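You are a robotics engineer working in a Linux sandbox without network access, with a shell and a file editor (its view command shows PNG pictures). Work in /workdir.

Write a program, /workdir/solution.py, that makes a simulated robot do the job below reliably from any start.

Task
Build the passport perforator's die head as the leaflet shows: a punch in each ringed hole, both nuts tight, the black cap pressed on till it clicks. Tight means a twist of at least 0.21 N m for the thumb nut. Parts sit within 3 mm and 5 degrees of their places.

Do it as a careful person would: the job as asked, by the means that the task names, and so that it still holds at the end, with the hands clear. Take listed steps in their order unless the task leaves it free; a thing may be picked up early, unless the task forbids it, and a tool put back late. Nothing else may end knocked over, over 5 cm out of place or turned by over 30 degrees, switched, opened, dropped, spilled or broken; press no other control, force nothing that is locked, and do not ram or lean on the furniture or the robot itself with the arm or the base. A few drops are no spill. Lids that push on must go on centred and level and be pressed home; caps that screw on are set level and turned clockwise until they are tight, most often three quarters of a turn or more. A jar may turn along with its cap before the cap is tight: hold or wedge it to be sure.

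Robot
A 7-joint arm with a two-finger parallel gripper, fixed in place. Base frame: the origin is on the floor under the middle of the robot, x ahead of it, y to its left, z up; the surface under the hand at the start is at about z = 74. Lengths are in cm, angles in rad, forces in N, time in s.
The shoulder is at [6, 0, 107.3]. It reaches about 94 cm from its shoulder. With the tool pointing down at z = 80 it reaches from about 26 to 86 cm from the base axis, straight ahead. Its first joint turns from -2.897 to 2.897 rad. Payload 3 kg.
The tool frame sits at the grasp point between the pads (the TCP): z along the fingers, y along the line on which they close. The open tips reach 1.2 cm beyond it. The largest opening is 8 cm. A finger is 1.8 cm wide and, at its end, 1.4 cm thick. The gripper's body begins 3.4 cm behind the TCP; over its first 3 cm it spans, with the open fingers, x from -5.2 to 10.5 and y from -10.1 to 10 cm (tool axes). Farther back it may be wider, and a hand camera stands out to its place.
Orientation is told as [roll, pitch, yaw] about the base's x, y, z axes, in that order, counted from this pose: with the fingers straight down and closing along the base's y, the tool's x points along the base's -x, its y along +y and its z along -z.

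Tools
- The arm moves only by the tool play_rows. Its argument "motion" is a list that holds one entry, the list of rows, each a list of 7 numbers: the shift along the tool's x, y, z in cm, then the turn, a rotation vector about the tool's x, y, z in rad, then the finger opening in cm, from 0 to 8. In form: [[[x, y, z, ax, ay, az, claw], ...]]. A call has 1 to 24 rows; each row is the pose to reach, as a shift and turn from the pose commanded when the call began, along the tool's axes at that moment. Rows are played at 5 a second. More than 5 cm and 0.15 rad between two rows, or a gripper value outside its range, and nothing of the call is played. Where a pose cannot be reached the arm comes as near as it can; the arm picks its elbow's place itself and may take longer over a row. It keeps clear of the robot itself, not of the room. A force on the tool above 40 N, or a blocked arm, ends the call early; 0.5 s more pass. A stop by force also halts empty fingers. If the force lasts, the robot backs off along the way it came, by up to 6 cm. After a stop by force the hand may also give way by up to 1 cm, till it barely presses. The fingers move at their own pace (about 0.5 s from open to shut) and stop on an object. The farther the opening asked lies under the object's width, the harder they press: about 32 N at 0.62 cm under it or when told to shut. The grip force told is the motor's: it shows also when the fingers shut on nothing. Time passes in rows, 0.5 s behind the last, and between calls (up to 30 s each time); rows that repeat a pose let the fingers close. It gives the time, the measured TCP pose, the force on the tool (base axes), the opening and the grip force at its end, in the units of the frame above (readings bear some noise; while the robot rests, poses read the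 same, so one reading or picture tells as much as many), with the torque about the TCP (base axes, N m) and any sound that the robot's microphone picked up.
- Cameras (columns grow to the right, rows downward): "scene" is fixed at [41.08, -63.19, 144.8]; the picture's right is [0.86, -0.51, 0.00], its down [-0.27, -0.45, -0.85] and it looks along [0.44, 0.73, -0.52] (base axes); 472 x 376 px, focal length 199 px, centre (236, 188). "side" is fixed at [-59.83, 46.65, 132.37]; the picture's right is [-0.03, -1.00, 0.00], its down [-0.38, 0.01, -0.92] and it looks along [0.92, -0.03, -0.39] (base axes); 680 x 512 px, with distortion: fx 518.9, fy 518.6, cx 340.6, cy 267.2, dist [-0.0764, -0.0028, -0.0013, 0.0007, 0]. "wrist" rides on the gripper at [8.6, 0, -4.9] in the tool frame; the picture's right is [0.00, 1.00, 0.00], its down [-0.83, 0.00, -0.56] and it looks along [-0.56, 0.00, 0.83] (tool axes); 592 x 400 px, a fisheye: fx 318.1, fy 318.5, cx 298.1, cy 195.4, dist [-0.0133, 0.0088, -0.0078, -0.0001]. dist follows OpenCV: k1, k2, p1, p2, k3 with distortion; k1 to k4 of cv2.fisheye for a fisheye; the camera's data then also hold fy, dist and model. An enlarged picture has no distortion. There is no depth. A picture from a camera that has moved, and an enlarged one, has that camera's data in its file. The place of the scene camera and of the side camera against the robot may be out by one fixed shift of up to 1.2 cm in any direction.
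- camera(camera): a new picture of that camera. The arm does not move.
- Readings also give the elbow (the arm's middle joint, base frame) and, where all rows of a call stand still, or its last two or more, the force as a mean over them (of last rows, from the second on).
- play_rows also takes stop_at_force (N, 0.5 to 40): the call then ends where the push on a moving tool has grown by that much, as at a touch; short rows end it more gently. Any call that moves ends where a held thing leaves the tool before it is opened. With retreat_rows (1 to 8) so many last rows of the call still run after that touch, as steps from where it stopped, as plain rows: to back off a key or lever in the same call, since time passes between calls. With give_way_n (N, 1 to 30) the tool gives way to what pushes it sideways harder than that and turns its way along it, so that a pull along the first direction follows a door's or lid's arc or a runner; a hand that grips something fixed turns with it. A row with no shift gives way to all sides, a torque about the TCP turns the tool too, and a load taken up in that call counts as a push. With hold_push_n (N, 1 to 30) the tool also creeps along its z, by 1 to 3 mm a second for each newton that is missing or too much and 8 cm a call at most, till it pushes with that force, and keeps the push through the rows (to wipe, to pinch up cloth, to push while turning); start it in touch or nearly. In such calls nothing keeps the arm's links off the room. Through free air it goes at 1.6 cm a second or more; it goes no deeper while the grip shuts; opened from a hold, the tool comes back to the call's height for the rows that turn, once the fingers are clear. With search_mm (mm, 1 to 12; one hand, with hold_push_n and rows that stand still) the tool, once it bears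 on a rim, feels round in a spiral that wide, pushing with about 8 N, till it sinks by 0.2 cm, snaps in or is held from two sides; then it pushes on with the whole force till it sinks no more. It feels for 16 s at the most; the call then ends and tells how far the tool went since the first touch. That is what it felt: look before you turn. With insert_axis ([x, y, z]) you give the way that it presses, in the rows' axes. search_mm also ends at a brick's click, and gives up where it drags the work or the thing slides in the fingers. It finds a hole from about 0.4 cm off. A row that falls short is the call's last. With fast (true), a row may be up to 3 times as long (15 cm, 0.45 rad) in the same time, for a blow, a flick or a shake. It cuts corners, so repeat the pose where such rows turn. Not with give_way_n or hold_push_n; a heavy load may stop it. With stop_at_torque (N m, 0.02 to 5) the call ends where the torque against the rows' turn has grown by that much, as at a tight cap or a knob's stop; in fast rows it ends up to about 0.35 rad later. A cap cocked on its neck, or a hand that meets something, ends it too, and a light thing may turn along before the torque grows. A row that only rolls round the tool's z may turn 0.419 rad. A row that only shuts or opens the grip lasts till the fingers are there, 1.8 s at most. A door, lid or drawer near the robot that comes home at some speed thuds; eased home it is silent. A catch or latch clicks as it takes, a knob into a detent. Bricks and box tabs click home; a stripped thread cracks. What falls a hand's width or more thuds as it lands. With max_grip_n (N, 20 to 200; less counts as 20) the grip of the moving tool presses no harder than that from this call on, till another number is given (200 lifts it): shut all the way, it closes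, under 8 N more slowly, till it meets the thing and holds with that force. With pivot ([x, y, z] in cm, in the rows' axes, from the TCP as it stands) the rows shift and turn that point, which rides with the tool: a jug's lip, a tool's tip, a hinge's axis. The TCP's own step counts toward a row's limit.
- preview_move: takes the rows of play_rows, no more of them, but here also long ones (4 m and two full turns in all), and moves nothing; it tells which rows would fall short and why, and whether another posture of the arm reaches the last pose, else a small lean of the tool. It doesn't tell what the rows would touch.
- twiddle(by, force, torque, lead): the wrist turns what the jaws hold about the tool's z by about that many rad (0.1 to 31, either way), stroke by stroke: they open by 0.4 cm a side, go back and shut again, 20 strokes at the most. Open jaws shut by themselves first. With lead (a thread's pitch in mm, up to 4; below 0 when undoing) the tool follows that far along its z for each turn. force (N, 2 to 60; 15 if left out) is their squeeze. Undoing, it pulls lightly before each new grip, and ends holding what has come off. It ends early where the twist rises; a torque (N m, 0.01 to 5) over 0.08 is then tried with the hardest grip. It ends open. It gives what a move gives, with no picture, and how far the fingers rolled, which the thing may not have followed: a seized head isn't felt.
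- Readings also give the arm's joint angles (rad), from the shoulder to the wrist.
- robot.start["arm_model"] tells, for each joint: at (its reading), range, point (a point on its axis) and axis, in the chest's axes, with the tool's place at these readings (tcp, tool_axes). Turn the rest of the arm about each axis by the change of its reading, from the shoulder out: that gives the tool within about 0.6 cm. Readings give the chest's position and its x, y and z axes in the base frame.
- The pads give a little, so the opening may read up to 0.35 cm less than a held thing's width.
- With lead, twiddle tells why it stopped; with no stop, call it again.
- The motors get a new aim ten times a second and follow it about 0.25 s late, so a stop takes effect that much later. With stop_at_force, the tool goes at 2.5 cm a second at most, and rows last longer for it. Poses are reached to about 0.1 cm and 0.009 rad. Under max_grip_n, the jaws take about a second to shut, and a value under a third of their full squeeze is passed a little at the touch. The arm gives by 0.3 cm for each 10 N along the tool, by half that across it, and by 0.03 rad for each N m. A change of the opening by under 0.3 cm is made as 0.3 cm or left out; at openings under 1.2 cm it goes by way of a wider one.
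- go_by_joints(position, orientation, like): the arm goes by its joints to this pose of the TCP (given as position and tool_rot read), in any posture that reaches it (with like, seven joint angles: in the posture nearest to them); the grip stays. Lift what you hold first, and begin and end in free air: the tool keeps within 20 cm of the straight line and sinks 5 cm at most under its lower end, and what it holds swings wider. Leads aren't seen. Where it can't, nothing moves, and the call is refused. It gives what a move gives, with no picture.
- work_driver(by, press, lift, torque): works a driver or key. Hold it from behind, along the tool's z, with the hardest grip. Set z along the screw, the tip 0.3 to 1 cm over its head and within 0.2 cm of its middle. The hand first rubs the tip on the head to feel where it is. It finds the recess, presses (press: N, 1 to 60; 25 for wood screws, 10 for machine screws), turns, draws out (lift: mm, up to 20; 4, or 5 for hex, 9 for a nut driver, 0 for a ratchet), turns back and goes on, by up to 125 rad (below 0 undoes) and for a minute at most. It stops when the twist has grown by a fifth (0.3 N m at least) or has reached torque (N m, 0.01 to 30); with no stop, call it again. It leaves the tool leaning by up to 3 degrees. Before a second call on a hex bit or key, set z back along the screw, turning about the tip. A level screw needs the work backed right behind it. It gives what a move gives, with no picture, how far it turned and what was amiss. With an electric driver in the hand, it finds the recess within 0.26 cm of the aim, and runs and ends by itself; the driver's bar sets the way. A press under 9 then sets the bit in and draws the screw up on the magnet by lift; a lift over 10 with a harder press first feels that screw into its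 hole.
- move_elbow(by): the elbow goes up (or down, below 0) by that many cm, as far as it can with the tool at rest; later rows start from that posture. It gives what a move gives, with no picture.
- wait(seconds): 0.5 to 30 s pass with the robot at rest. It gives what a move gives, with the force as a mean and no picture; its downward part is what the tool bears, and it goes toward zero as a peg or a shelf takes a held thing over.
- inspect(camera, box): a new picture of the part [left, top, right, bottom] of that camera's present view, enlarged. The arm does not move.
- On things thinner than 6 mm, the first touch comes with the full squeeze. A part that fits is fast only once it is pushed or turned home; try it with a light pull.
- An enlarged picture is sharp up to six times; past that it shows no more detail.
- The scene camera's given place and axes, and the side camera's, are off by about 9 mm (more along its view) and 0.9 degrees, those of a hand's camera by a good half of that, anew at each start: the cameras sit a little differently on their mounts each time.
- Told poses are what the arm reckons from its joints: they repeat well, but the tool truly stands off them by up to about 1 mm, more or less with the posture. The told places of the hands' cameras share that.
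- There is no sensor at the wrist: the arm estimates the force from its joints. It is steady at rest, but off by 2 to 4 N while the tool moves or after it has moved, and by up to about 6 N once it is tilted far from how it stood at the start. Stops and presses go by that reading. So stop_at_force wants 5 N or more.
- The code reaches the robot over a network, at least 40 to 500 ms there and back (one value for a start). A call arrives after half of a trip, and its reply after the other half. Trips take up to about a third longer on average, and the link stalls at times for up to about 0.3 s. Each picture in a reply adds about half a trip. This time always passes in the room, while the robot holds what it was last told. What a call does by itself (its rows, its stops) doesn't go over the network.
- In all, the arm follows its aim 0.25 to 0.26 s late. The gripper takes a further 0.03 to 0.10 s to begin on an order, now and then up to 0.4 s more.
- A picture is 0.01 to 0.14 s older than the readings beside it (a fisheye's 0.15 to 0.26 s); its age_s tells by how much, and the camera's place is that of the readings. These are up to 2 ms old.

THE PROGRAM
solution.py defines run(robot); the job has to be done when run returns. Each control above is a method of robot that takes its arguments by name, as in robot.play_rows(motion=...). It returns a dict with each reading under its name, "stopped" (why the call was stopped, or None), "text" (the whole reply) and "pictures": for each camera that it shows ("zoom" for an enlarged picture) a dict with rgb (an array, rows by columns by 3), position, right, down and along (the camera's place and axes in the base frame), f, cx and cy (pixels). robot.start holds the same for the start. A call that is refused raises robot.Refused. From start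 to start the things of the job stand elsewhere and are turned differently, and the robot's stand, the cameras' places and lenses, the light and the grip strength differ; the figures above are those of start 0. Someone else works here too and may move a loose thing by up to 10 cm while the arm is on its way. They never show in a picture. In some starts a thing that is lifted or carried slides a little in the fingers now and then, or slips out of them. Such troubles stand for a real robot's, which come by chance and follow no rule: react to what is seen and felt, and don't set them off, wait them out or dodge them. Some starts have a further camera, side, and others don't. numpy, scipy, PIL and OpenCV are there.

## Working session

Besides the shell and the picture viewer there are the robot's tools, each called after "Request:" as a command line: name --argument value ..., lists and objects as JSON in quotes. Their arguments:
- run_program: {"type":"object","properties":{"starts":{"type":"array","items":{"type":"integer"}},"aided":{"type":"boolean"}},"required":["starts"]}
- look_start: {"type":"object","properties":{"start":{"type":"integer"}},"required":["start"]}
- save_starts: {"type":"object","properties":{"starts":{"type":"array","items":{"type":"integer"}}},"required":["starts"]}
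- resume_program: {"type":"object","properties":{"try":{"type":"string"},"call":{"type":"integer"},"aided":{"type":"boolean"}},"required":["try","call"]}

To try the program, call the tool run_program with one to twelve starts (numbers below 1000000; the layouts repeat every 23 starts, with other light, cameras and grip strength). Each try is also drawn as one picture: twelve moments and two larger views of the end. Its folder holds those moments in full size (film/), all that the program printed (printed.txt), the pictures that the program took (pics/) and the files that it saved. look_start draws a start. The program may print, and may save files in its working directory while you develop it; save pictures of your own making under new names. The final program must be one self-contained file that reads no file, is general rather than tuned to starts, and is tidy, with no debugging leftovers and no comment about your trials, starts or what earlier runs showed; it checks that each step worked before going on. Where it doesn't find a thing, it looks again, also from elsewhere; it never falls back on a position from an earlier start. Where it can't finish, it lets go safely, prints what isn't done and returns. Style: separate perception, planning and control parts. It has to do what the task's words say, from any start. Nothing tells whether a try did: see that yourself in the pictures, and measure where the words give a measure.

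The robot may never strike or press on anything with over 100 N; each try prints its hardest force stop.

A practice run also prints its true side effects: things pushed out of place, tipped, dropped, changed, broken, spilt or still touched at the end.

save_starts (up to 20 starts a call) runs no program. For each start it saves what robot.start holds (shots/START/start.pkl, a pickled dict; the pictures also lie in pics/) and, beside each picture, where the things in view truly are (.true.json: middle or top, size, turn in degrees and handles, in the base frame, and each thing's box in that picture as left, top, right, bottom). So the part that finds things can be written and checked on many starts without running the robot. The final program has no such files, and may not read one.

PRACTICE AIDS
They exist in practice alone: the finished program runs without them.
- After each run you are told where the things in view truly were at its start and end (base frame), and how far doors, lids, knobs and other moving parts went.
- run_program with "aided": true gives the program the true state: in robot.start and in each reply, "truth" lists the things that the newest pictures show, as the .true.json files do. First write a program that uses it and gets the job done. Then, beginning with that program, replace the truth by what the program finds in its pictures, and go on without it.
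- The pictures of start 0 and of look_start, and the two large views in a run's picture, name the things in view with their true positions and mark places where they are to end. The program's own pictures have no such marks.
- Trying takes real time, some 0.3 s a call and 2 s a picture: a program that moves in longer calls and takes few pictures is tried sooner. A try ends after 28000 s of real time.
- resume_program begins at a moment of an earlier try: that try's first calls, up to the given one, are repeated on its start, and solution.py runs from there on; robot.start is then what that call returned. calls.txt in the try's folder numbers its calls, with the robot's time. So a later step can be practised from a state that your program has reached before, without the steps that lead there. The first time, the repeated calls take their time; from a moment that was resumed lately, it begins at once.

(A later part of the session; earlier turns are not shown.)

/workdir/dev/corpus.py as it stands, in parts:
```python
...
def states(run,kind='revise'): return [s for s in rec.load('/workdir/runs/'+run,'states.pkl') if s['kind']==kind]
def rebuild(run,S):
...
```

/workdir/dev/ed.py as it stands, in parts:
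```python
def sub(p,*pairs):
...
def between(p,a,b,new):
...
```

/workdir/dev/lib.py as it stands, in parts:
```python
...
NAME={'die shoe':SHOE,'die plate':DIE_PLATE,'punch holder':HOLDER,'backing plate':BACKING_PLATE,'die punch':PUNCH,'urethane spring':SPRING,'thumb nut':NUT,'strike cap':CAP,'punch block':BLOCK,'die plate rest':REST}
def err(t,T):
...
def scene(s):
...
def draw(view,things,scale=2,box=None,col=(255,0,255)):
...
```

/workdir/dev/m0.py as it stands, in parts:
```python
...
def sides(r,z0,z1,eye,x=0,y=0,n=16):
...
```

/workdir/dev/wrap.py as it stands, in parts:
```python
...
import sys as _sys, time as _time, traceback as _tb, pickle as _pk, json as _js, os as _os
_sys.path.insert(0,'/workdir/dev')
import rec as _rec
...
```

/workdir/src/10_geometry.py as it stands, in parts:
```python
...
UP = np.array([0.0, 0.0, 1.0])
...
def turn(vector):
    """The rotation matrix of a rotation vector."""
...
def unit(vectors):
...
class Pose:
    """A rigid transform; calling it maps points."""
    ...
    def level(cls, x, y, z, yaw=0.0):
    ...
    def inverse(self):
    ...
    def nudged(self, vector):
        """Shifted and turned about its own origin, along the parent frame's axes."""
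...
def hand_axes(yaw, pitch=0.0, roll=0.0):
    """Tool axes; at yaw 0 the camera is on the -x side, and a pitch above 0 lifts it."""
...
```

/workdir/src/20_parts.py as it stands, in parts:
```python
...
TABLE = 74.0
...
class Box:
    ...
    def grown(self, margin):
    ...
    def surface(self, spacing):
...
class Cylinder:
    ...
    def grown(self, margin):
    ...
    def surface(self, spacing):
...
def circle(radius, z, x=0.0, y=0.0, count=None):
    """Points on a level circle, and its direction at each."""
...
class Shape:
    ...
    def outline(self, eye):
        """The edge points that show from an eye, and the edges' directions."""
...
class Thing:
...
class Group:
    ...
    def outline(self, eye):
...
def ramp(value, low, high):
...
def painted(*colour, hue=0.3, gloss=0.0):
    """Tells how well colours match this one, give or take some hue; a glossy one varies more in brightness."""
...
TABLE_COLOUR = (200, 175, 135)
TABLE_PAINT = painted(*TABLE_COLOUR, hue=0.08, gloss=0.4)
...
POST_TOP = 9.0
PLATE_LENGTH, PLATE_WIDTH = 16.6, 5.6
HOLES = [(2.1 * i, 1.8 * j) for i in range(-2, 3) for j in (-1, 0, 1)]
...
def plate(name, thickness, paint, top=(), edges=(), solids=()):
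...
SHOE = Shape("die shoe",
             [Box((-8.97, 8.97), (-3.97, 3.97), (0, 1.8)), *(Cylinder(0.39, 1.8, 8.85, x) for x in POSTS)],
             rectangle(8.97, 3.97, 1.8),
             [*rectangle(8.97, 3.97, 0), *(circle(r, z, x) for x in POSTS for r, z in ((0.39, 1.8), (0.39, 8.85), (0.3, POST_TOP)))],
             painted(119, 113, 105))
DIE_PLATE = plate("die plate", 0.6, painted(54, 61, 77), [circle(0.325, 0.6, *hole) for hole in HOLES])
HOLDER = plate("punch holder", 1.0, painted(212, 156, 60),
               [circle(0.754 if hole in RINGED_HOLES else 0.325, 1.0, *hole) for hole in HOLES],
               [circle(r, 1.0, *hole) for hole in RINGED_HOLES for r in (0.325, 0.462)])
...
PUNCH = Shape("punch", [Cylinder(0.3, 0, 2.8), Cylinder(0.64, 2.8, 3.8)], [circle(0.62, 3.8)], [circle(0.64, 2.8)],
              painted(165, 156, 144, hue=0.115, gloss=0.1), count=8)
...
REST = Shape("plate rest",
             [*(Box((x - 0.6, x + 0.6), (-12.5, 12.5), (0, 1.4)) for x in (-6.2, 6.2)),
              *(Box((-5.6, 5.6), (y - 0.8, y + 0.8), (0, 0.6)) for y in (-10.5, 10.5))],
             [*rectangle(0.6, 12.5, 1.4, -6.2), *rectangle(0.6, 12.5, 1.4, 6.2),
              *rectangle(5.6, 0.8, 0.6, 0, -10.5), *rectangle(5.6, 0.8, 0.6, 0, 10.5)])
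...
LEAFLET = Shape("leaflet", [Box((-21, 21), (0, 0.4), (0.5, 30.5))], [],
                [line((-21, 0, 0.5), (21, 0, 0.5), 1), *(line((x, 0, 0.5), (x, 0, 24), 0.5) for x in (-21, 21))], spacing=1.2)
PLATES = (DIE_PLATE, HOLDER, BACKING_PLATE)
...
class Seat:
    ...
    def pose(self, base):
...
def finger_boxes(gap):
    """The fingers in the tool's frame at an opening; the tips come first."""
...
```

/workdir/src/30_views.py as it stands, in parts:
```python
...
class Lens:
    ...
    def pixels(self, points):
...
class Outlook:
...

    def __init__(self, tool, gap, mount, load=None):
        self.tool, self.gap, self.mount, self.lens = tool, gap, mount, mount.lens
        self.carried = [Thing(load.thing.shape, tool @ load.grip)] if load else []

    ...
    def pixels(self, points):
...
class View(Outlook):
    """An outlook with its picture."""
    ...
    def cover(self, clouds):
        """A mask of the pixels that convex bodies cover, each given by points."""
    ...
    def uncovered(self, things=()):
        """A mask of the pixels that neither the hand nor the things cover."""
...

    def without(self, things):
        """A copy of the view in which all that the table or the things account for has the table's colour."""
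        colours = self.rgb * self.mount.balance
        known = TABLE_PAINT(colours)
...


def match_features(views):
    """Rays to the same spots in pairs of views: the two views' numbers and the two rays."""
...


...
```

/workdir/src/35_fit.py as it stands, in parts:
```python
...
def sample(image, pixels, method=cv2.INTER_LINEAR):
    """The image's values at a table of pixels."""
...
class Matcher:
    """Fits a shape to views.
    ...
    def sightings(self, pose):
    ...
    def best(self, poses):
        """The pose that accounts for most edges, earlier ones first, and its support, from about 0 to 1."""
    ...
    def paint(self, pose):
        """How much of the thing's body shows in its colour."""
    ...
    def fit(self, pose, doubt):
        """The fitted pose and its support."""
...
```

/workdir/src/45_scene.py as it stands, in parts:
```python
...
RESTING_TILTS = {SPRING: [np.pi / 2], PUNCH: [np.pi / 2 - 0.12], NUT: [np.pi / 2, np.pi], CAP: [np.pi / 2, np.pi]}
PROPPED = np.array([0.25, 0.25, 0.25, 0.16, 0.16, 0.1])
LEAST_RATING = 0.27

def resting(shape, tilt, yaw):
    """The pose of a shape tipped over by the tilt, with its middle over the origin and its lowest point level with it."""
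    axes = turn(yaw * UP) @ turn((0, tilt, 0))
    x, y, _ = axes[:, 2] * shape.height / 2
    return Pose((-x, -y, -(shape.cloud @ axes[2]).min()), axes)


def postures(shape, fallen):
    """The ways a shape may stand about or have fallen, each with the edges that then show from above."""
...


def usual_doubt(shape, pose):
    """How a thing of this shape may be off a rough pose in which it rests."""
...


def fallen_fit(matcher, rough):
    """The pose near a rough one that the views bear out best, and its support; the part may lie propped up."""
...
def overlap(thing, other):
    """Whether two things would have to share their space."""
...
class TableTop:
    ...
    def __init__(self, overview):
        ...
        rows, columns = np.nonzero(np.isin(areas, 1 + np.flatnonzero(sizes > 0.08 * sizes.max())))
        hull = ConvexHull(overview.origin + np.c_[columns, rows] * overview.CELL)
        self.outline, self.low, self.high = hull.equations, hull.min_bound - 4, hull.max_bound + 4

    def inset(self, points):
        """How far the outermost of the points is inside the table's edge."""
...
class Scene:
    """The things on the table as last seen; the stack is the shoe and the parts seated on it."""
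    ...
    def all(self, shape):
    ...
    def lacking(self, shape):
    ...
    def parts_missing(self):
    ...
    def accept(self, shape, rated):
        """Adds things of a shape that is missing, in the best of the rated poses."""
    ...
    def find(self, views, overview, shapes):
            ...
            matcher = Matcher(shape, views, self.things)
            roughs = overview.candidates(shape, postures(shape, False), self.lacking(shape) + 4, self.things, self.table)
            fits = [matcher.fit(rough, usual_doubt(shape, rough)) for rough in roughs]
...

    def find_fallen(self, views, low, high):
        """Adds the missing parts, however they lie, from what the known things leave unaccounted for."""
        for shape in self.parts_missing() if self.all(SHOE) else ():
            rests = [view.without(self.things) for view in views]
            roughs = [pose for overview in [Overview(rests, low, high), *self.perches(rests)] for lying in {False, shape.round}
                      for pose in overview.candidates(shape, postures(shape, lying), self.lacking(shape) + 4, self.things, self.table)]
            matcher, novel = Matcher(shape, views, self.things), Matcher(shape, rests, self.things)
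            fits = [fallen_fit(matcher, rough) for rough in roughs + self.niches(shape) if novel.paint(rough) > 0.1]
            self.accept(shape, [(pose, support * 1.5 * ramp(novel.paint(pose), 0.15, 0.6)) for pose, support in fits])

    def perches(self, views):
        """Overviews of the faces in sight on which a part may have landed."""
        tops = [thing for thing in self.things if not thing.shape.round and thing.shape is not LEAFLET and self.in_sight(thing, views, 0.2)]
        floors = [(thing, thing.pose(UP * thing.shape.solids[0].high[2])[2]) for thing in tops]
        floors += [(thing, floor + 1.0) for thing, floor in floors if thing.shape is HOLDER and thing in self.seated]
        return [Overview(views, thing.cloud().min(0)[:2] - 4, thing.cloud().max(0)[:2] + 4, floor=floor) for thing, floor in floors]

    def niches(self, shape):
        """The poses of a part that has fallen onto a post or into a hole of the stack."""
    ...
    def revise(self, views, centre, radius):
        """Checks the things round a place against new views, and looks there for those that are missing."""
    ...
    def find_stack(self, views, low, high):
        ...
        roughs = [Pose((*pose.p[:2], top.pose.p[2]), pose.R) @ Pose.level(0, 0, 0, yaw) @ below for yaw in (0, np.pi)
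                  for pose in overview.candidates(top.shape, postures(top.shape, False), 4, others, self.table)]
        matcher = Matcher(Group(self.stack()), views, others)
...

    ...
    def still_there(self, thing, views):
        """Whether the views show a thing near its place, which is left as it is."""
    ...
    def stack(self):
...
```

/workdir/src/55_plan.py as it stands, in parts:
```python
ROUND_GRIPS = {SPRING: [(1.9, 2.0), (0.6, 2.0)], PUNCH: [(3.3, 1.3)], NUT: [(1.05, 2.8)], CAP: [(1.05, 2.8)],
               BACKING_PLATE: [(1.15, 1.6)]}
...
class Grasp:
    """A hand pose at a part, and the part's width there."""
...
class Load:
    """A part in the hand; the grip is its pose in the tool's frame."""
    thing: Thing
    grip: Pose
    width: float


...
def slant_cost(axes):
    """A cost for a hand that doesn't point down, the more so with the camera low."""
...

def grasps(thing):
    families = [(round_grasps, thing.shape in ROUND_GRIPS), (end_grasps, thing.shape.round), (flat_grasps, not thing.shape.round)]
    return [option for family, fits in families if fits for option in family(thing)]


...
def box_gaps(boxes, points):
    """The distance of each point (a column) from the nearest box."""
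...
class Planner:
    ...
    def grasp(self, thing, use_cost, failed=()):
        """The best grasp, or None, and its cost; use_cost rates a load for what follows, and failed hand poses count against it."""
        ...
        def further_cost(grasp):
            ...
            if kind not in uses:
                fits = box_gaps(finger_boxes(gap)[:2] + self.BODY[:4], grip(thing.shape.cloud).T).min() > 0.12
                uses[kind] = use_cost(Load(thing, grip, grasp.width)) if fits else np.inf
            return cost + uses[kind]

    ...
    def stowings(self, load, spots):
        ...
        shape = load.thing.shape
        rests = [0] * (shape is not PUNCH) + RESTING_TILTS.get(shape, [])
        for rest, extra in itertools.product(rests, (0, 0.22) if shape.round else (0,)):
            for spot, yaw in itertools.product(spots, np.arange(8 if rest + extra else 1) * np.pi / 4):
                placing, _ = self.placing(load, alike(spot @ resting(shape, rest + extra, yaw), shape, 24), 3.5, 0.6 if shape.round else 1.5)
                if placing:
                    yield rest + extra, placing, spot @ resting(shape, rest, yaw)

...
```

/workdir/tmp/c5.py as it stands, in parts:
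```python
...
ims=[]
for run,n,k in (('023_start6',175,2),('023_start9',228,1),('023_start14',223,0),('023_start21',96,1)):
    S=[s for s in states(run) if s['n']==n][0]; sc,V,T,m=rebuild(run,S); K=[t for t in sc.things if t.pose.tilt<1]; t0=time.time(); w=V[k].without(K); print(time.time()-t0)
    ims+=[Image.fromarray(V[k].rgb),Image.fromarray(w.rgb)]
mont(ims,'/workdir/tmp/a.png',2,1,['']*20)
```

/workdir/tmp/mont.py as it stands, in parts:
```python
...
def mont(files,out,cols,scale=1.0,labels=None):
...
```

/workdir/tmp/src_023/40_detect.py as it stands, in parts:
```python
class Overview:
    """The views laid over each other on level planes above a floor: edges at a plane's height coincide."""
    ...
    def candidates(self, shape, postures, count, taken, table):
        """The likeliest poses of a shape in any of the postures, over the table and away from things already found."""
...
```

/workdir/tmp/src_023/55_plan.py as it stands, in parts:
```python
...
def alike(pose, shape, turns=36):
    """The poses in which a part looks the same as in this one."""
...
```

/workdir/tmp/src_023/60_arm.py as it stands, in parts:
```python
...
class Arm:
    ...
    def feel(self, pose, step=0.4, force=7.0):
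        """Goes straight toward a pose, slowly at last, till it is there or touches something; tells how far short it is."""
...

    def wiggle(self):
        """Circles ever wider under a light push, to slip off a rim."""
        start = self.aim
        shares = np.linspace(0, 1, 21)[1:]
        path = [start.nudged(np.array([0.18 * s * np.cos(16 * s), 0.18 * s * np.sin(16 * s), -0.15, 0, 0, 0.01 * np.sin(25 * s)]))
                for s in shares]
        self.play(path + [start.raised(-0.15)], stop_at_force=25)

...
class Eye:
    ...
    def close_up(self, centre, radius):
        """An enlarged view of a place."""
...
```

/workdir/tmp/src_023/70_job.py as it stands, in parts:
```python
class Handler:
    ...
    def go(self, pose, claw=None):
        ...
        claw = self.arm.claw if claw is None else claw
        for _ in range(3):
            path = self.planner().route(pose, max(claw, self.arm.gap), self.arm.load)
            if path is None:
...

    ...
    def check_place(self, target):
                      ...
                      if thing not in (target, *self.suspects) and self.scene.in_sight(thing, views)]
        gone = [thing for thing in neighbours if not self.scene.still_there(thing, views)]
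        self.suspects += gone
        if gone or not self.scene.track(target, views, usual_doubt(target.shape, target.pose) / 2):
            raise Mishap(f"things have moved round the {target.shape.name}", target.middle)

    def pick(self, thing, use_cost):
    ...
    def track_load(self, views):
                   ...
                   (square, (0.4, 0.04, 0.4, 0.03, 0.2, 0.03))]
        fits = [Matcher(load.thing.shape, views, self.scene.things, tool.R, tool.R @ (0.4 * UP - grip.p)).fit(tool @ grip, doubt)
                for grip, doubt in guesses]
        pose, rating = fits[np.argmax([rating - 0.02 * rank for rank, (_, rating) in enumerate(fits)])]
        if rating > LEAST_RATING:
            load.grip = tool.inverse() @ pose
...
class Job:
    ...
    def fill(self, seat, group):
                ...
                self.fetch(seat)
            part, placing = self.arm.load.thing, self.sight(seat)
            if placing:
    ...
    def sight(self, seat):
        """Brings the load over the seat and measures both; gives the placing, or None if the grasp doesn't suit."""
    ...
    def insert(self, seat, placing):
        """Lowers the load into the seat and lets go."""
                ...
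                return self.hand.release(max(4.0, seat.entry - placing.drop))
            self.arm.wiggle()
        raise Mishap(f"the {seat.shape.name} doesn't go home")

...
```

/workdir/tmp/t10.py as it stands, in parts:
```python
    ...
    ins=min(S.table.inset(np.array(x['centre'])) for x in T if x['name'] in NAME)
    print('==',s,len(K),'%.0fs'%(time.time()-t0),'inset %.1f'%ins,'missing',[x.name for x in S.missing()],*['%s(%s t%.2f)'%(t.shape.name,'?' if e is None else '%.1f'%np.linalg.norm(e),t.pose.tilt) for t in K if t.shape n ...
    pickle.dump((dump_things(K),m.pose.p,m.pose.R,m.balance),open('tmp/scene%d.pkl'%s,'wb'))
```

```bash
cd /workdir && export OMP_NUM_THREADS=1 OPENBLAS_NUM_THREADS=1 && cat > tmp/c6.py <<'EOF'
import sys; sys.path.insert(0,'/workdir/dev')
from corpus import *
G={}; _ac=Scene.accept; ims=[]
def ac(self,shape,rated):
    V=G['V']; W=[v.without(self.things) for v in V]
    for p,r in sorted(rated,key=lambda x:-x[1])[:2]+([(min(self.niches(shape),key=lambda p:np.linalg.norm(p.p-G['c'])),0)] if G['n']==223 else []):
        t=Thing(shape,p); M=Matcher(shape,V,self.things); S=M.sightings(p); N=Matcher(shape,W,self.things)
        print(G['n'],'%.2f'%r,t.middle,'%.2f'%p.tilt,'sup %.2f paint %.2f'%(M.best([p])[1],N.paint(p)),[(len(s.points),round(s.scale)) for s in S],'inset %.1f'%self.table.inset(t.middle))
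        ims.append(draw(S[0].view,[t],2,(t.middle,48))); ims.append(draw(W[V.index(S[0].view)],[],2,(t.middle,48)))
Scene.accept=ac
for run,n in (('023_start6',256),('023_start6',444),('023_start14',169),('023_start14',223)):
    S=[s for s in states(run) if s['n']==n][0]; sc,V,T,m=rebuild(run,S); sc.things=[t for t in sc.things if not(t.shape is PUNCH and t.pose.tilt>1)]; G.update(V=V,n=n,c=np.array([66,11.8,77])); sc.revise(V,S['centre'],S['radius'])
mont(ims,'/workdir/tmp/a.png',6,1,['']*len(ims))
EOF
python tmp/c6.py
```

```text
256 0.38 [ 6.047 50.07  74.528] 1.45 sup 0.33 paint 0.50 [(75, 9)] inset -0.2
256 0.27 [13.082 43.395 74.528] 1.45 sup 0.29 paint 0.43 [(79, 8), (57, 10), (45, 8)] inset 0.1
444 0.29 [ 8.527 47.748 74.528] 1.45 sup 0.19 paint 0.63 [(80, 12), (79, 12), (79, 10), (81, 9)] inset -0.1
444 0.27 [21.821 34.447 74.442] 1.55 sup 0.25 paint 0.57 [(80, 10), (81, 10), (83, 9)] inset -0.0
169 0.56 [70.234 18.342 74.528] 1.45 sup 0.37 paint 0.60 [(72, 12), (75, 11), (67, 10)] inset 29.9
169 0.27 [70.236 19.348 74.528] 1.45 sup 0.29 paint 0.43 [(78, 12), (78, 11), (77, 9)] inset 29.9
223 0.28 [40.359  7.554 74.528] 1.45 sup 0.23 paint 0.52 [(83, 9), (79, 9)] inset 0.3
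223 0.28 [40.591 17.776 75.002] 1.30 sup 0.28 paint 0.53 [(85, 9), (80, 8)] inset 0.6
223 0.00 [66.044 11.915 79.017] 0.00 sup 0.48 paint 0.15 [(47, 14), (49, 14), (48, 14), (49, 14)] inset 26.0
```

View /workdir/tmp/a.png

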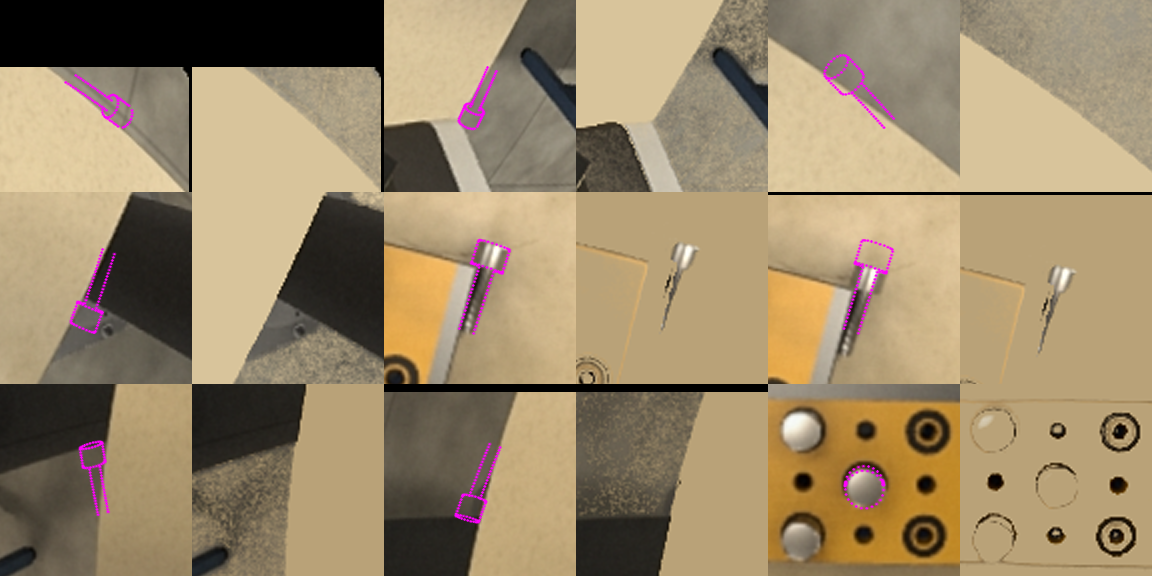

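```bash
cd /workdir && export OMP_NUM_THREADS=1 OPENBLAS_NUM_THREADS=1
python - <<'EOF'
import sys; sys.path.insert(0,'dev')
from ed import *
between('src/30_views.py','    def without(self','def match_features','''    def without(self, things, table):
        """A copy of the view in which all that the things, the table or the room account for has the table's colour."""
        colours = self.rgb * self.mount.balance
        known = np.maximum(TABLE_PAINT(colours), 1 - cv2.erode(self.cover([table.cloud]), np.ones((15, 15), np.uint8)))
        solids = [(thing, solid) for thing in things for solid in thing.shape.solids]
        for thing, solid in sorted(solids, key=lambda pair: pair[0].pose(pair[1].surface(2.0))[:, 2].max()):
            paint, margin = thing.shape.paint, 1.0 if thing.shape is LEAFLET else 0.2
            inside, near = (self.cover([thing.pose(solid.grown(grow).surface(1.0))]) > 0 for grow in (-0.15, margin))
            known[inside] = 0
            known[near] = np.max([known[near], *(paint(colours[near] * light) for light in (0.8, 1.8))], axis=0) if paint else 1
        view = copy.copy(self)
        view.rgb = np.clip(self.rgb + (TABLE_COLOUR - colours) / self.mount.balance * known[..., None], 0, 255).astype(np.uint8)
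        return view


''')
sub('src/45_scene.py',('''        hull = ConvexHull(overview.origin + np.c_[columns, rows] * overview.CELL)
''','''        hull = ConvexHull(overview.origin + np.c_[columns, rows] * overview.CELL)
        spread = np.vstack([hull.points[hull.vertices], hull.points[::47]])
        self.cloud = np.c_[spread, np.full(len(spread), TABLE)]
'''),("view.without(self.things)","view.without(self.things, self.table)"))
sub('dev/corpus.py',("    load=None\n","""    if 'cloud' not in S['table']:
        g=np.stack(np.meshgrid(*[np.arange(a,b,.4) for a,b in zip(sc.table.low,sc.table.high)]),-1).reshape(-1,2); g=g[(g@sc.table.outline[:,:2].T+sc.table.outline[:,2]).max(1)<0]; g=np.vstack([g[ConvexHull(g).vertices],g[::11]]); sc.table.cloud=np.c_[g,np.full(len(g),TABLE)]
    load=None
"""))
EOF
cat > tmp/c7.py <<'EOF'
import sys; sys.path.insert(0,'/workdir/dev')
from corpus import *
ims=[]
run,n=sys.argv[1],int(sys.argv[2]); shape=NAME[sys.argv[3]]
S=[s for s in states(run) if s['n']==n][0]; sc,V,T,m=rebuild(run,S); c=[x for x in T if NAME.get(x['name']) is shape][0]; print(c)
for v in V:
    w=v.without(sc.things,sc.table); ims.append(draw(v,[],1,(c['centre'],140)))
    for u in (v,w): u=copy.copy(u); u.rgb=np.repeat((shape.paint(u.rgb*m.balance)*255).astype(np.uint8)[...,None],3,2); ims.append(draw(u,[],1,(c['centre'],140)))
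mont([ims[3*j+i] for i in range(3) for j in range(len(V))],'/workdir/tmp/a.png',len(V),1,['']*20)
EOF
python tmp/c7.py 023_start21 96 "die plate"
```

```text
{'name': 'die plate', 'centre': [36.6, 48.8, 78.6], 'size': [16.6, 5.6, 0.6], 'yaw': -38.0, 'tilt': 90, 'foot_top_z': [75.8, 81.4]}
```

View /workdir/tmp/a.png

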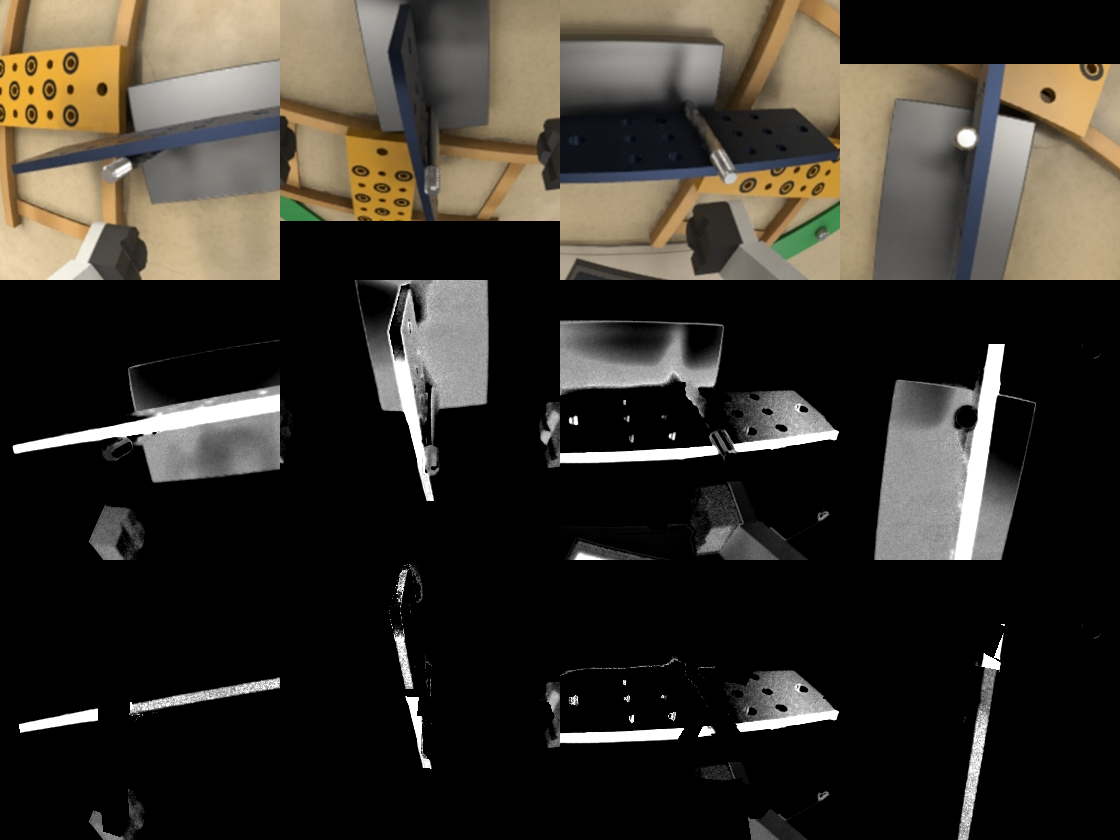

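```bash
cd /workdir && export OMP_NUM_THREADS=1 OPENBLAS_NUM_THREADS=1 && python - <<'EOF'
import sys; sys.path.insert(0,'dev')
from ed import *
sub('src/45_scene.py',
('''    axes = turn(yaw * UP) @ turn((0, tilt, 0))
''','''    axes = turn(yaw * UP) @ turn((tilt, 0, 0))
'''),
('''def usual_doubt(''','''def tumbled(shape, views, low, high):
    """Rough poses of a plate that may lie anyhow: rolled round the line along which its colour shows from all sides."""
    spots = np.random.default_rng(0).uniform((*low, TABLE), (*high, TABLE + POST_TOP + 1), (1000, 500, 3))
    maps = [np.dstack([shape.paint(view.rgb * view.mount.balance), np.ones(view.rgb.shape[:2])]).astype(np.float32)
            * view.uncovered()[..., None] for view in views]
    found, seen = sum(sample(image, view.pixels(spots)) for image, view in zip(maps, views)).transpose(2, 0, 1)
    suit = found / (seen + 1)
    body = spots[suit > max(0.3, 0.7 * suit.max())]
    if len(body) < 10:
        return []
    body = body[np.linalg.norm(body - np.median(body, axis=0), axis=1) < 12]
    along = np.linalg.eigh(np.cov(body.T))[1][:, -1]
    middle = body.mean(0) + along * np.percentile((body - body.mean(0)) @ along, (3, 97)).mean()
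    across = unit(np.cross(UP, along))
    frame = Pose(middle, np.c_[along, across, np.cross(along, across)])
    return [frame @ Pose(R=turn((roll, 0, 0))) @ Pose((0, -np.sign(roll) * aside, -0.3))
            for roll in np.linspace(-1.65, 1.65, 12) for aside in (0, 2.5)]


def usual_doubt('''),
('''            fits = [fallen_fit(matcher, rough) for rough in roughs + self.niches(shape) if novel.paint(rough) > 0.1]
''','''            fits = [fallen_fit(matcher, rough) for rough in roughs + self.niches(shape) if novel.paint(rough) > 0.1]
            if shape in PLATES and all(support < 0.55 for _, support in fits):
                fits += [matcher.fit(rough, TUMBLED) for rough in tumbled(shape, rests, low, high)]
'''),
("LEAST_RATING = 0.27","TUMBLED = np.array([0.9, 0.9, 0.9, 0.1, 0.1, 0.1])\nLEAST_RATING = 0.27"))
sub('src/55_plan.py',
('''def grasps(thing):
    families = [(round_grasps, thing.shape in ROUND_GRIPS), (end_grasps, thing.shape.round), (flat_grasps, not thing.shape.round)]
    return [option for family, fits in families if fits for option in family(thing)]
''','''def face_grasps(thing):
    """Grasps by the faces of a plate that stands on a long edge, with their costs."""
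    thickness, upper = thing.shape.solids[0].high[2], np.sign(thing.pose.R[2, 1])
    for end, pitch, roll in itertools.product((0, np.pi), (-0.3, 0, 0.3), np.arange(-0.45, 0.46, 0.15)):
        axes = turn((roll - upper * np.pi / 2, 0, 0)) @ hand_axes(end, pitch)
        for along, depth in itertools.product(range(-6, 7), (-0.3, 0.2, 0.7)):
            cost = slant_cost(thing.pose.R @ axes) + 4 * abs(roll) + 0.12 * along ** 2 + 3 - depth
            yield cost, Grasp(thing.pose @ Pose((along, upper * (PLATE_WIDTH / 2 - depth), thickness / 2), axes), thickness)


def grasps(thing):
    families = [round_grasps] * (thing.shape in ROUND_GRIPS) + ([end_grasps] if thing.shape.round else [flat_grasps, face_grasps])
    return [option for family in families for option in family(thing)]
'''),
('''                fits = box_gaps(finger_boxes(gap)[:2] + self.BODY[:4], grip(thing.shape.cloud).T).min() > 0.12
''','''                passed = np.vstack([grip(thing.shape.cloud) - lift * grasp.tool.R[2] for lift in (0, 0.7, 1.4)])
                fits = box_gaps(finger_boxes(gap)[:2] + self.BODY[:4], passed.T).min() > 0.12
'''),
('''        rests = [0] * (shape is not PUNCH) + RESTING_TILTS.get(shape, [])
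        for rest, extra in itertools.product(rests, (0, 0.22) if shape.round else (0,)):
            for spot, yaw in itertools.product(spots, np.arange(8 if rest + extra else 1) * np.pi / 4):
                placing, _ = self.placing(load, alike(spot @ resting(shape, rest + extra, yaw), shape, 24), 3.5, 0.6 if shape.round else 1.5)
''','''        extras = (0,) if shape is PUNCH else (0, 0.22) if shape.round else (0, 0.25, 1.15)
        for rest, extra in itertools.product([0, *RESTING_TILTS.get(shape, [])], extras):
            yaws = np.arange(0, 2 * np.pi, np.pi / 4 if shape.round else np.pi) if rest + extra else [0]
            for spot, yaw in itertools.product(spots, yaws):
                placing, _ = self.placing(load, alike(spot @ resting(shape, rest + extra, yaw), shape, 24), 3.5, 0.6)
'''),
('''    """A part in the hand; the grip is its pose in the tool's frame."""
    thing: Thing
    grip: Pose
    width: float
''','''    """A part in the hand; the grip is its pose in the tool's frame, and misses count how often it didn't go home."""
    thing: Thing
    grip: Pose
    width: float
    misses: int = 0
'''))
sub('src/60_arm.py',('''    def wiggle(self):
        """Circles ever wider under a light push, to slip off a rim."""
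        start = self.aim
        shares = np.linspace(0, 1, 21)[1:]
        path = [start.nudged(np.array([0.18 * s * np.cos(16 * s), 0.18 * s * np.sin(16 * s), -0.15, 0, 0, 0.01 * np.sin(25 * s)]))
                for s in shares]
''','''    def wiggle(self, reach):
        """Circles ever wider under a light push, to slip off a rim."""
        start = self.aim
        path = [start.nudged(np.array([reach * s * np.cos(16 * s), reach * s * np.sin(16 * s), -0.15, 0, 0, 0.01 * np.sin(25 * s)]))
                for s in np.linspace(0.05, 1, 20)]
'''))
sub('src/70_job.py',
('''        fits = [Matcher(load.thing.shape, views, self.scene.things, tool.R, tool.R @ (0.4 * UP - grip.p)).fit(tool @ grip, doubt)
                for grip, doubt in guesses]
        pose, rating = fits[np.argmax([rating - 0.02 * rank for rank, (_, rating) in enumerate(fits)])]
''','''        matcher = Matcher(load.thing.shape, views, self.scene.things, tool.R, tool.R @ (0.4 * UP - square.p))
        pose, rating = matcher.best([matcher.fit(tool @ grip, doubt)[0] for grip, doubt in guesses])
'''),
('''        gone = [thing for thing in neighbours if not self.scene.still_there(thing, views)]
        self.suspects += gone
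''','''        gone = [thing for thing in neighbours if not self.scene.still_there(thing, views)]
        self.suspects += gone
        if target.shape.round and target.pose.tilt > 0.05:
            views.append(self.eye.close_up(target.middle, 3.5))
'''),
('''        for _ in range(3):
            self.arm.feel(Pose((*self.arm.aim.p[:2]''','''        for reach in (0.18, 0.18, 0.35, 0):
            self.arm.feel(Pose((*self.arm.aim.p[:2]'''),
('''            self.arm.wiggle()
        raise''','''            if reach:
                self.arm.wiggle(reach)
        self.arm.load.misses += 1
        raise'''),
("part, placing = self.arm.load.thing, self.sight(seat)","part, placing = self.arm.load.thing, self.arm.load.misses < 2 and self.sight(seat)"))
EOF
python tmp/c1.py 023_start21 023_start14 | sed 's/  */ /g' | cut -c1-230
```

```text
start21 69 truth plate/0 d11 | T 1.05 1.05 0.96 | F | new 0.11 8s
start21 87 truth plate/90 d3 holder/0 d9 plate/0 d24 | T 0.88 0.88 0.80 | F 0.59 z0.7 0.38 z1.9 | new plate rest 0.05 2.14 42s
start21 96 truth plate/90 d7 plate/0 d33 | T 0.42 0.25 0.25 | F 0.24 z4.6 0.11 z5.9 | new 0.36 14s
start21 146 truth plate/90 d7 | T 0.47 0.46 0.28 | F 0.10 z6.2 0.07 z5.1 | new 0.25 15s
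start14 74 truth spring/0 d7 | T 1.34 0.29 | F | new 0.11 6s
start14 110 truth spring/90 d12 | T 1.08 0.50 | F | new 0.18 5s
start14 169 truth punch/82 d12 | T | F 0.34 z0.5 0.26 z1.9 | new 5s
start14 223 truth punch/0 d0 punch/82 d8 | T 0.84 | F 0.18 z0.5 0.16 z1.8 | new 0.06 7s
```

```bash
cd /workdir && export OMP_NUM_THREADS=1 OPENBLAS_NUM_THREADS=1 && cat > tmp/c6.py <<'EOF'
import sys; sys.path.insert(0,'/workdir/dev')
from corpus import *
G={}; _ac=Scene.accept; ims=[]
def ac(self,shape,rated):
    V=G['V']; W=[v.without(self.things,self.table) for v in V]
    for p,r in sorted(rated,key=lambda x:-x[1])[:3]:
        t=Thing(shape,p); M=Matcher(shape,V,self.things); S=M.sightings(p); N=Matcher(shape,W,self.things)
        print(G['n'],shape.name,'%.2f'%r,t.middle,'T%.2f'%p.tilt,'sup %.2f paint %.2f'%(M.best([p])[1],N.paint(p)),'err',err(t,G['T']),'over',[o.shape.name for o in self.things if overlap(t,o)])
        if shape is not REST and shape is not HOLDER: z=(2,48) if shape.round else (.6,160); ims.append(draw(S[0].view,[t],z[0],(t.middle,z[1]))); ims.append(draw(W[V.index(S[0].view)],[],z[0],(t.middle,z[1])))
    _ac(self,shape,rated)
Scene.accept=ac
for a in sys.argv[1:]:
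    run,n=a.split(':'); n=int(n)
    S=[s for s in states(run) if s['n']==n][0]; sc,V,T,m=rebuild(run,S); G.update(V=V,n=n,T=T); sc.revise(V,S['centre'],S['radius'])
mont(ims,'/workdir/tmp/a.png',6,1,['']*len(ims))
EOF
python tmp/c6.py 023_start14:169 023_start21:87 023_start21:96
```

```text
169 punch 0.34 [69.823 18.711 74.528] T1.45 sup 0.29 paint 0.50 err [-0.377  0.511  0.028] over ['die shoe']
169 punch 0.26 [70.105 18.002 75.917] T1.70 sup 0.32 paint 0.45 err [-0.095 -0.198  1.417] over []
169 punch 0.11 [70.004 18.033 76.301] T1.45 sup 0.29 paint 0.27 err [-0.196 -0.167  1.801] over []
87 plate rest 0.59 [31.394 57.476 74.7  ] T0.00 sup 0.59 paint 1.00 err None over []
87 plate rest 0.34 [37.296 61.289 74.7  ] T0.00 sup 0.34 paint 1.00 err None over []
87 plate rest 0.31 [19.86  50.014 74.7  ] T0.00 sup 0.31 paint 1.00 err None over []
87 punch holder 0.88 [31.623 58.939 75.903] T0.01 sup 0.67 paint 0.54 err [0.023 0.039 0.003] over []
87 punch holder 0.88 [31.625 58.94  75.915] T0.00 sup 0.67 paint 0.54 err [0.025 0.04  0.015] over []
87 punch holder 0.80 [31.622 58.939 75.908] T0.00 sup 0.67 paint 0.54 err [0.022 0.039 0.008] over []
87 die plate 0.28 [34.907 50.101 78.542] T1.57 sup 0.53 paint 0.31 err [-1.693  1.301 -0.058] over []
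87 die plate 0.25 [34.536 50.394 78.533] T1.57 sup 0.49 paint 0.30 err [-2.064  1.594 -0.067] over []
87 die plate 0.23 [35.278 49.108 78.651] T1.77 sup 0.56 paint 0.27 err [-1.322  0.308  0.051] over []
96 die plate 0.42 [36.245 48.725 78.568] T1.68 sup 0.69 paint 0.33 err [-0.355 -0.075 -0.032] over []
96 die plate 0.25 [36.542 48.866 78.557] T1.57 sup 0.56 paint 0.28 err [-0.058  0.066 -0.043] over []
96 die plate 0.25 [36.542 48.869 78.554] T1.57 sup 0.56 paint 0.28 err [-0.058  0.069 -0.046] over []
```

View /workdir/tmp/a.png

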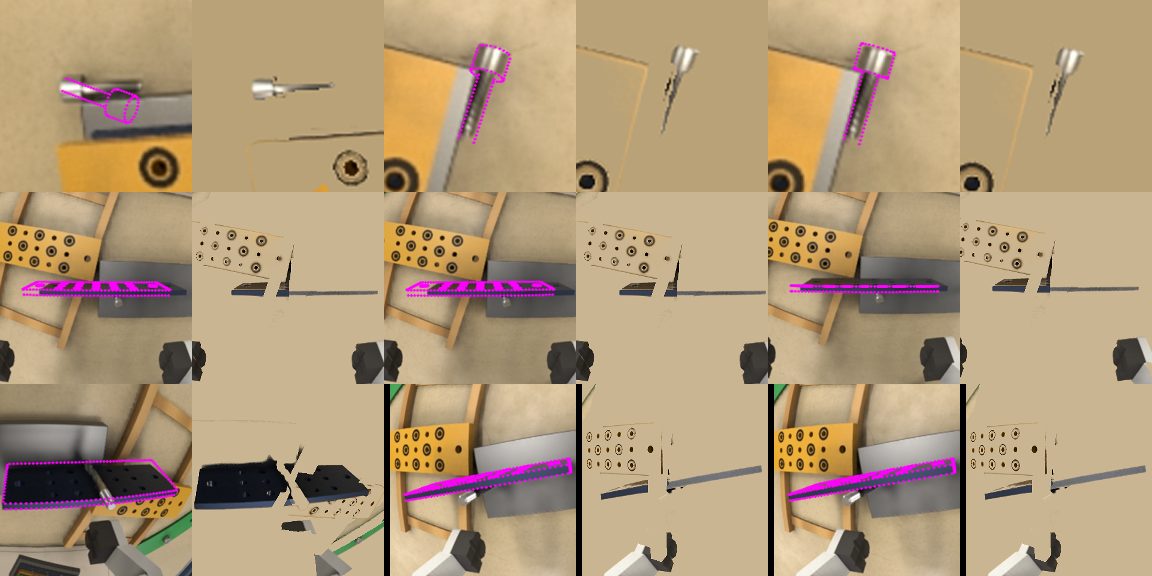

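```bash
cd /workdir && export OMP_NUM_THREADS=1 OPENBLAS_NUM_THREADS=1 && python - <<'EOF'
import sys; sys.path.insert(0,'dev')
from ed import *
sub('src/20_parts.py',('''DIE_PLATE = plate("die plate", 0.6, painted(54, 61, 77), [circle(0.325, 0.6, *hole) for hole in HOLES])''',
'''DIE_PLATE = plate("die plate", 0.6, painted(46, 53, 70, gloss=0.25), *([circle(0.325, z, *hole) for hole in HOLES] for z in (0.6, 0)))'''))
between('src/45_scene.py','def postures(','def tumbled','''def upright_postures(shape):
    """The ways a shape may stand about, each with the edges that then show from above."""
    heights = (0, 0.8, 1.4) if shape in PLATES else (0,)
    yaws = [0] if shape.round else np.arange(0, np.pi, np.pi / 45)
    return [(Pose.level(0, 0, z, yaw), shape.top) for yaw in yaws for z in heights]


def fallen_postures(shape):
    """The ways a shape may lie, in groups of like ones, each with the edges that then show from above."""
    groups = [[resting(shape, tilt, yaw) for yaw in yaws] for tilt in RESTING_TILTS.get(shape, [])
              for yaws in (np.arange(24).reshape(8, 3) * np.pi / 12 if tilt < 2 else [[0]])]
    return [[(pose, [shape.outline(pose.inverse()(100 * UP))]) for pose in group] for group in groups]


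''')
between('src/45_scene.py','    def find_fallen','    def perches','''    def find_fallen(self, views, low, high):
        """Adds the missing parts, however they lie, from what the known things leave unaccounted for."""
        for shape in self.parts_missing() if self.all(SHOE) else ():
            rests = [view.without(self.things, self.table) for view in views]
            matcher, novel = Matcher(shape, views, self.things), Matcher(shape, rests, self.things)
            roughs = [pose for overview in [Overview(rests, low, high), *(self.perches(rests) if shape.round else ())]
                      for postures in [upright_postures(shape), *fallen_postures(shape)]
                      for pose in overview.candidates(shape, postures, self.lacking(shape) + 2, self.things, self.table)]
            roughs = sorted(((novel.paint(pose), pose) for pose in roughs + self.niches(shape)), key=lambda pair: -pair[0])
            fits = [fallen_fit(matcher, pose) for paint, pose in roughs[:6 + 6 * self.lacking(shape)] if paint > 0.1]
            if shape in PLATES and all(support < 0.55 for _, support in fits):
                fits += [matcher.fit(rough, TUMBLED) for rough in tumbled(shape, rests, low, high)]
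            self.accept(shape, [(pose, support * 1.5 * ramp(novel.paint(pose), 0.15, 0.6)) for pose, support in fits])

''')
sub('src/45_scene.py',("overview.candidates(shape, postures(shape, False),","overview.candidates(shape, upright_postures(shape),"),("postures(top.shape, False)","upright_postures(top.shape)"))
EOF
(python tmp/c1.py 023_start6 023_start7 023_start12 > tmp/o1 2>&1 &) ; python tmp/c1.py 023_start9 023_start14 023_start22 023_start11 023_start21 > tmp/o2 2>&1; sleep 40; cat tmp/o1 tmp/o2 | sed 's/  */ /g' | cut -c1-230; cat tmp/t10.py
```

```text
start6 102 truth spring/90 d25 | T 0.79 0.77 0.74 | F 0.26 z1.4 0.26 z1.4 | new 0.16 7s
start6 142 truth holder/0 d9 | T 1.14 | F 0.50 z1.9 0.43 z1.9 | new 0.14 8s
start6 175 truth punch/82 d10 | T 0.40 | F 0.05 z1.9 0.03 z1.9 | new 0.23 7s
start6 212 truth punch/82 d9 punch/82 d23 | T 0.28 | F 0.00 z0.5 0.00 z0.5 | new 0.43 5s
start6 244 truth punch/82 d55 punch/82 d33 | T | F | new 5s
start6 256 truth punch/82 d49 punch/82 d23 | T | F 0.17 z1.0 0.00 z0.5 | new 6s
start6 268 truth punch/82 d63 punch/82 d33 | T | F | new 5s
start6 287 truth punch/82 d36 punch/82 d5 punch/82 d15 | T 0.43 0.41 0.37 | F 0.23 z0.5 0.06 z0.5 | new 0.19 0.28 8s
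start6 321 truth punch/82 d3 punch/82 d28 punch/82 d5 punch/82 d17 | T 0.50 0.47 0.45 | F 0.16 z1.0 0.06 z2.3 | new 0.12 0.09 0.27 9s
start6 370 truth punch/82 d60 punch/82 d33 punch/82 d45 | T | F | new 4s
start6 384 truth punch/82 d32 punch/82 d14 punch/82 d0 | T 0.37 0.19 0.18 | F 0.02 z0.5 0.00 z0.5 | new 0.20 8s
start6 394 truth punch/82 d47 punch/82 d18 punch/82 d19 | T 0.38 0.36 0.33 | F 0.08 z-0.3 0.04 z-0.1 | new 0.18 0.07 6s
start6 432 truth punch/82 d36 punch/82 d6 punch/82 d15 | T 0.45 0.45 0.41 | F 0.24 z1.0 0.05 z-0.2 | new 0.15 0.26 7s
start6 444 truth punch/82 d55 punch/82 d24 punch/82 d33 | T | F | new 4s
start6 454 truth punch/82 d56 punch/82 d31 punch/82 d24 | T 0.54 0.01 | F 0.19 z1.6 0.13 z1.1 | new 0.09 5s
start7 76 truth spring/0 d0 | T 1.28 1.27 0.31 | F | new 0.04 5s
start7 86 truth spring/0 d7 | T 1.06 1.06 0.17 | F | new 0.05 5s
start12 75 truth spring/0 d0 | T 1.30 1.29 1.28 | F | new 0.10 6s
start12 84 truth spring/0 d7 | T 1.14 1.12 1.11 | F 0.14 z2.9 0.13 z2.9 | new 0.11 6s
start9 94 truth spring/0 d9 | T 1.34 0.32 0.31 | F 0.31 z1.0 0.31 z1.0 | new 0.24 8s
start9 131 truth spring/90 d24 | T 1.06 1.06 1.05 | F 0.33 z1.8 0.24 z1.0 | new 0.19 8s
start9 149 truth spring/90 d3 | T 0.95 0.94 0.94 | F 0.37 z1.0 0.37 z1.0 | new 0.21 7s
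start9 228 truth punch/82 d15 | T 0.52 0.50 0.03 | F 0.03 z0.5 0.01 z0.5 | new 0.12 7s
start14 74 truth spring/0 d7 | T 1.34 0.31 0.30 | F | new 0.11 8s
start14 110 truth spring/90 d12 | T 1.08 1.08 1.07 | F 0.30 z0.5 0.29 z0.5 | new 0.18 7s
start14 169 truth punch/82 d12 | T 0.58 0.57 | F 0.34 z0.5 0.27 z0.5 | new 0.15 8s
start14 223 truth punch/0 d0 punch/82 d8 | T 0.84 | F 0.18 z0.5 0.17 z1.0 | new 0.06 9s
start22 77 truth spring/0 d8 | T 1.36 0.28 0.26 | F 0.56 z2.3 0.56 z2.3 | new 0.14 8s
start22 114 truth spring/180 d7 | T 1.25 0.23 0.22 | F | new 0.10 6s
start22 122 truth spring/180 d1 | T 1.32 0.30 0.30 | F | new 0.08 5s
start11 94 truth spring/90 d15 | T 1.02 1.02 1.02 | F 0.32 z1.2 0.32 z1.2 | new 0.13 7s
start21 69 truth plate/0 d11 | T 1.05 0.96 0.96 | F | new 0.11 4s
start21 87 truth plate/90 d3 holder/0 d9 plate/0 d24 | T 0.88 | F 0.59 z0.7 0.38 z1.9 | new plate rest 0.05 2.20 18s
start21 96 truth plate/90 d7 plate/0 d33 | T 0.39 0.30 0.30 | F 0.30 z4.6 0.28 z4.3 | new 0.33 12s
start21 146 truth plate/90 d7 | T 0.42 0.38 0.32 | F 0.24 z4.5 0.23 z4.4 | new 0.27 12s
"survey of saved views; writes tmp/scene{s}.pkl"
import sys; sys.path.insert(0,'/workdir/dev')
from lib import *
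cv2.setNumThreads(1)
for s in map(int,sys.argv[1:]):
    st,V,T,m,spots=survey(s); W=V[:24]; t0=time.time(); S=Scene(); S.survey(W,(-25,-65),(115,110)); K=S.things
    ins=min(S.table.inset(np.array(x['centre'])) for x in T if x['name'] in NAME)
    print('==',s,len(K),'%.0fs'%(time.time()-t0),'inset %.1f'%ins,'missing',[x.name for x in S.missing()],*['%s(%s t%.2f)'%(t.shape.name,'?' if e is None else '%.1f'%np.linalg.norm(e),t.pose.tilt) for t in K if t.shape not in(LEAFLET,) and ((e:=err(t,T)) is not None and np.linalg.norm(e)>.3 or t.shape.round and t.pose.tilt>.01)],flush=True)
    pickle.dump((dump_things(K),m.pose.p,m.pose.R,m.balance),open('tmp/scene%d.pkl'%s,'wb'))
```

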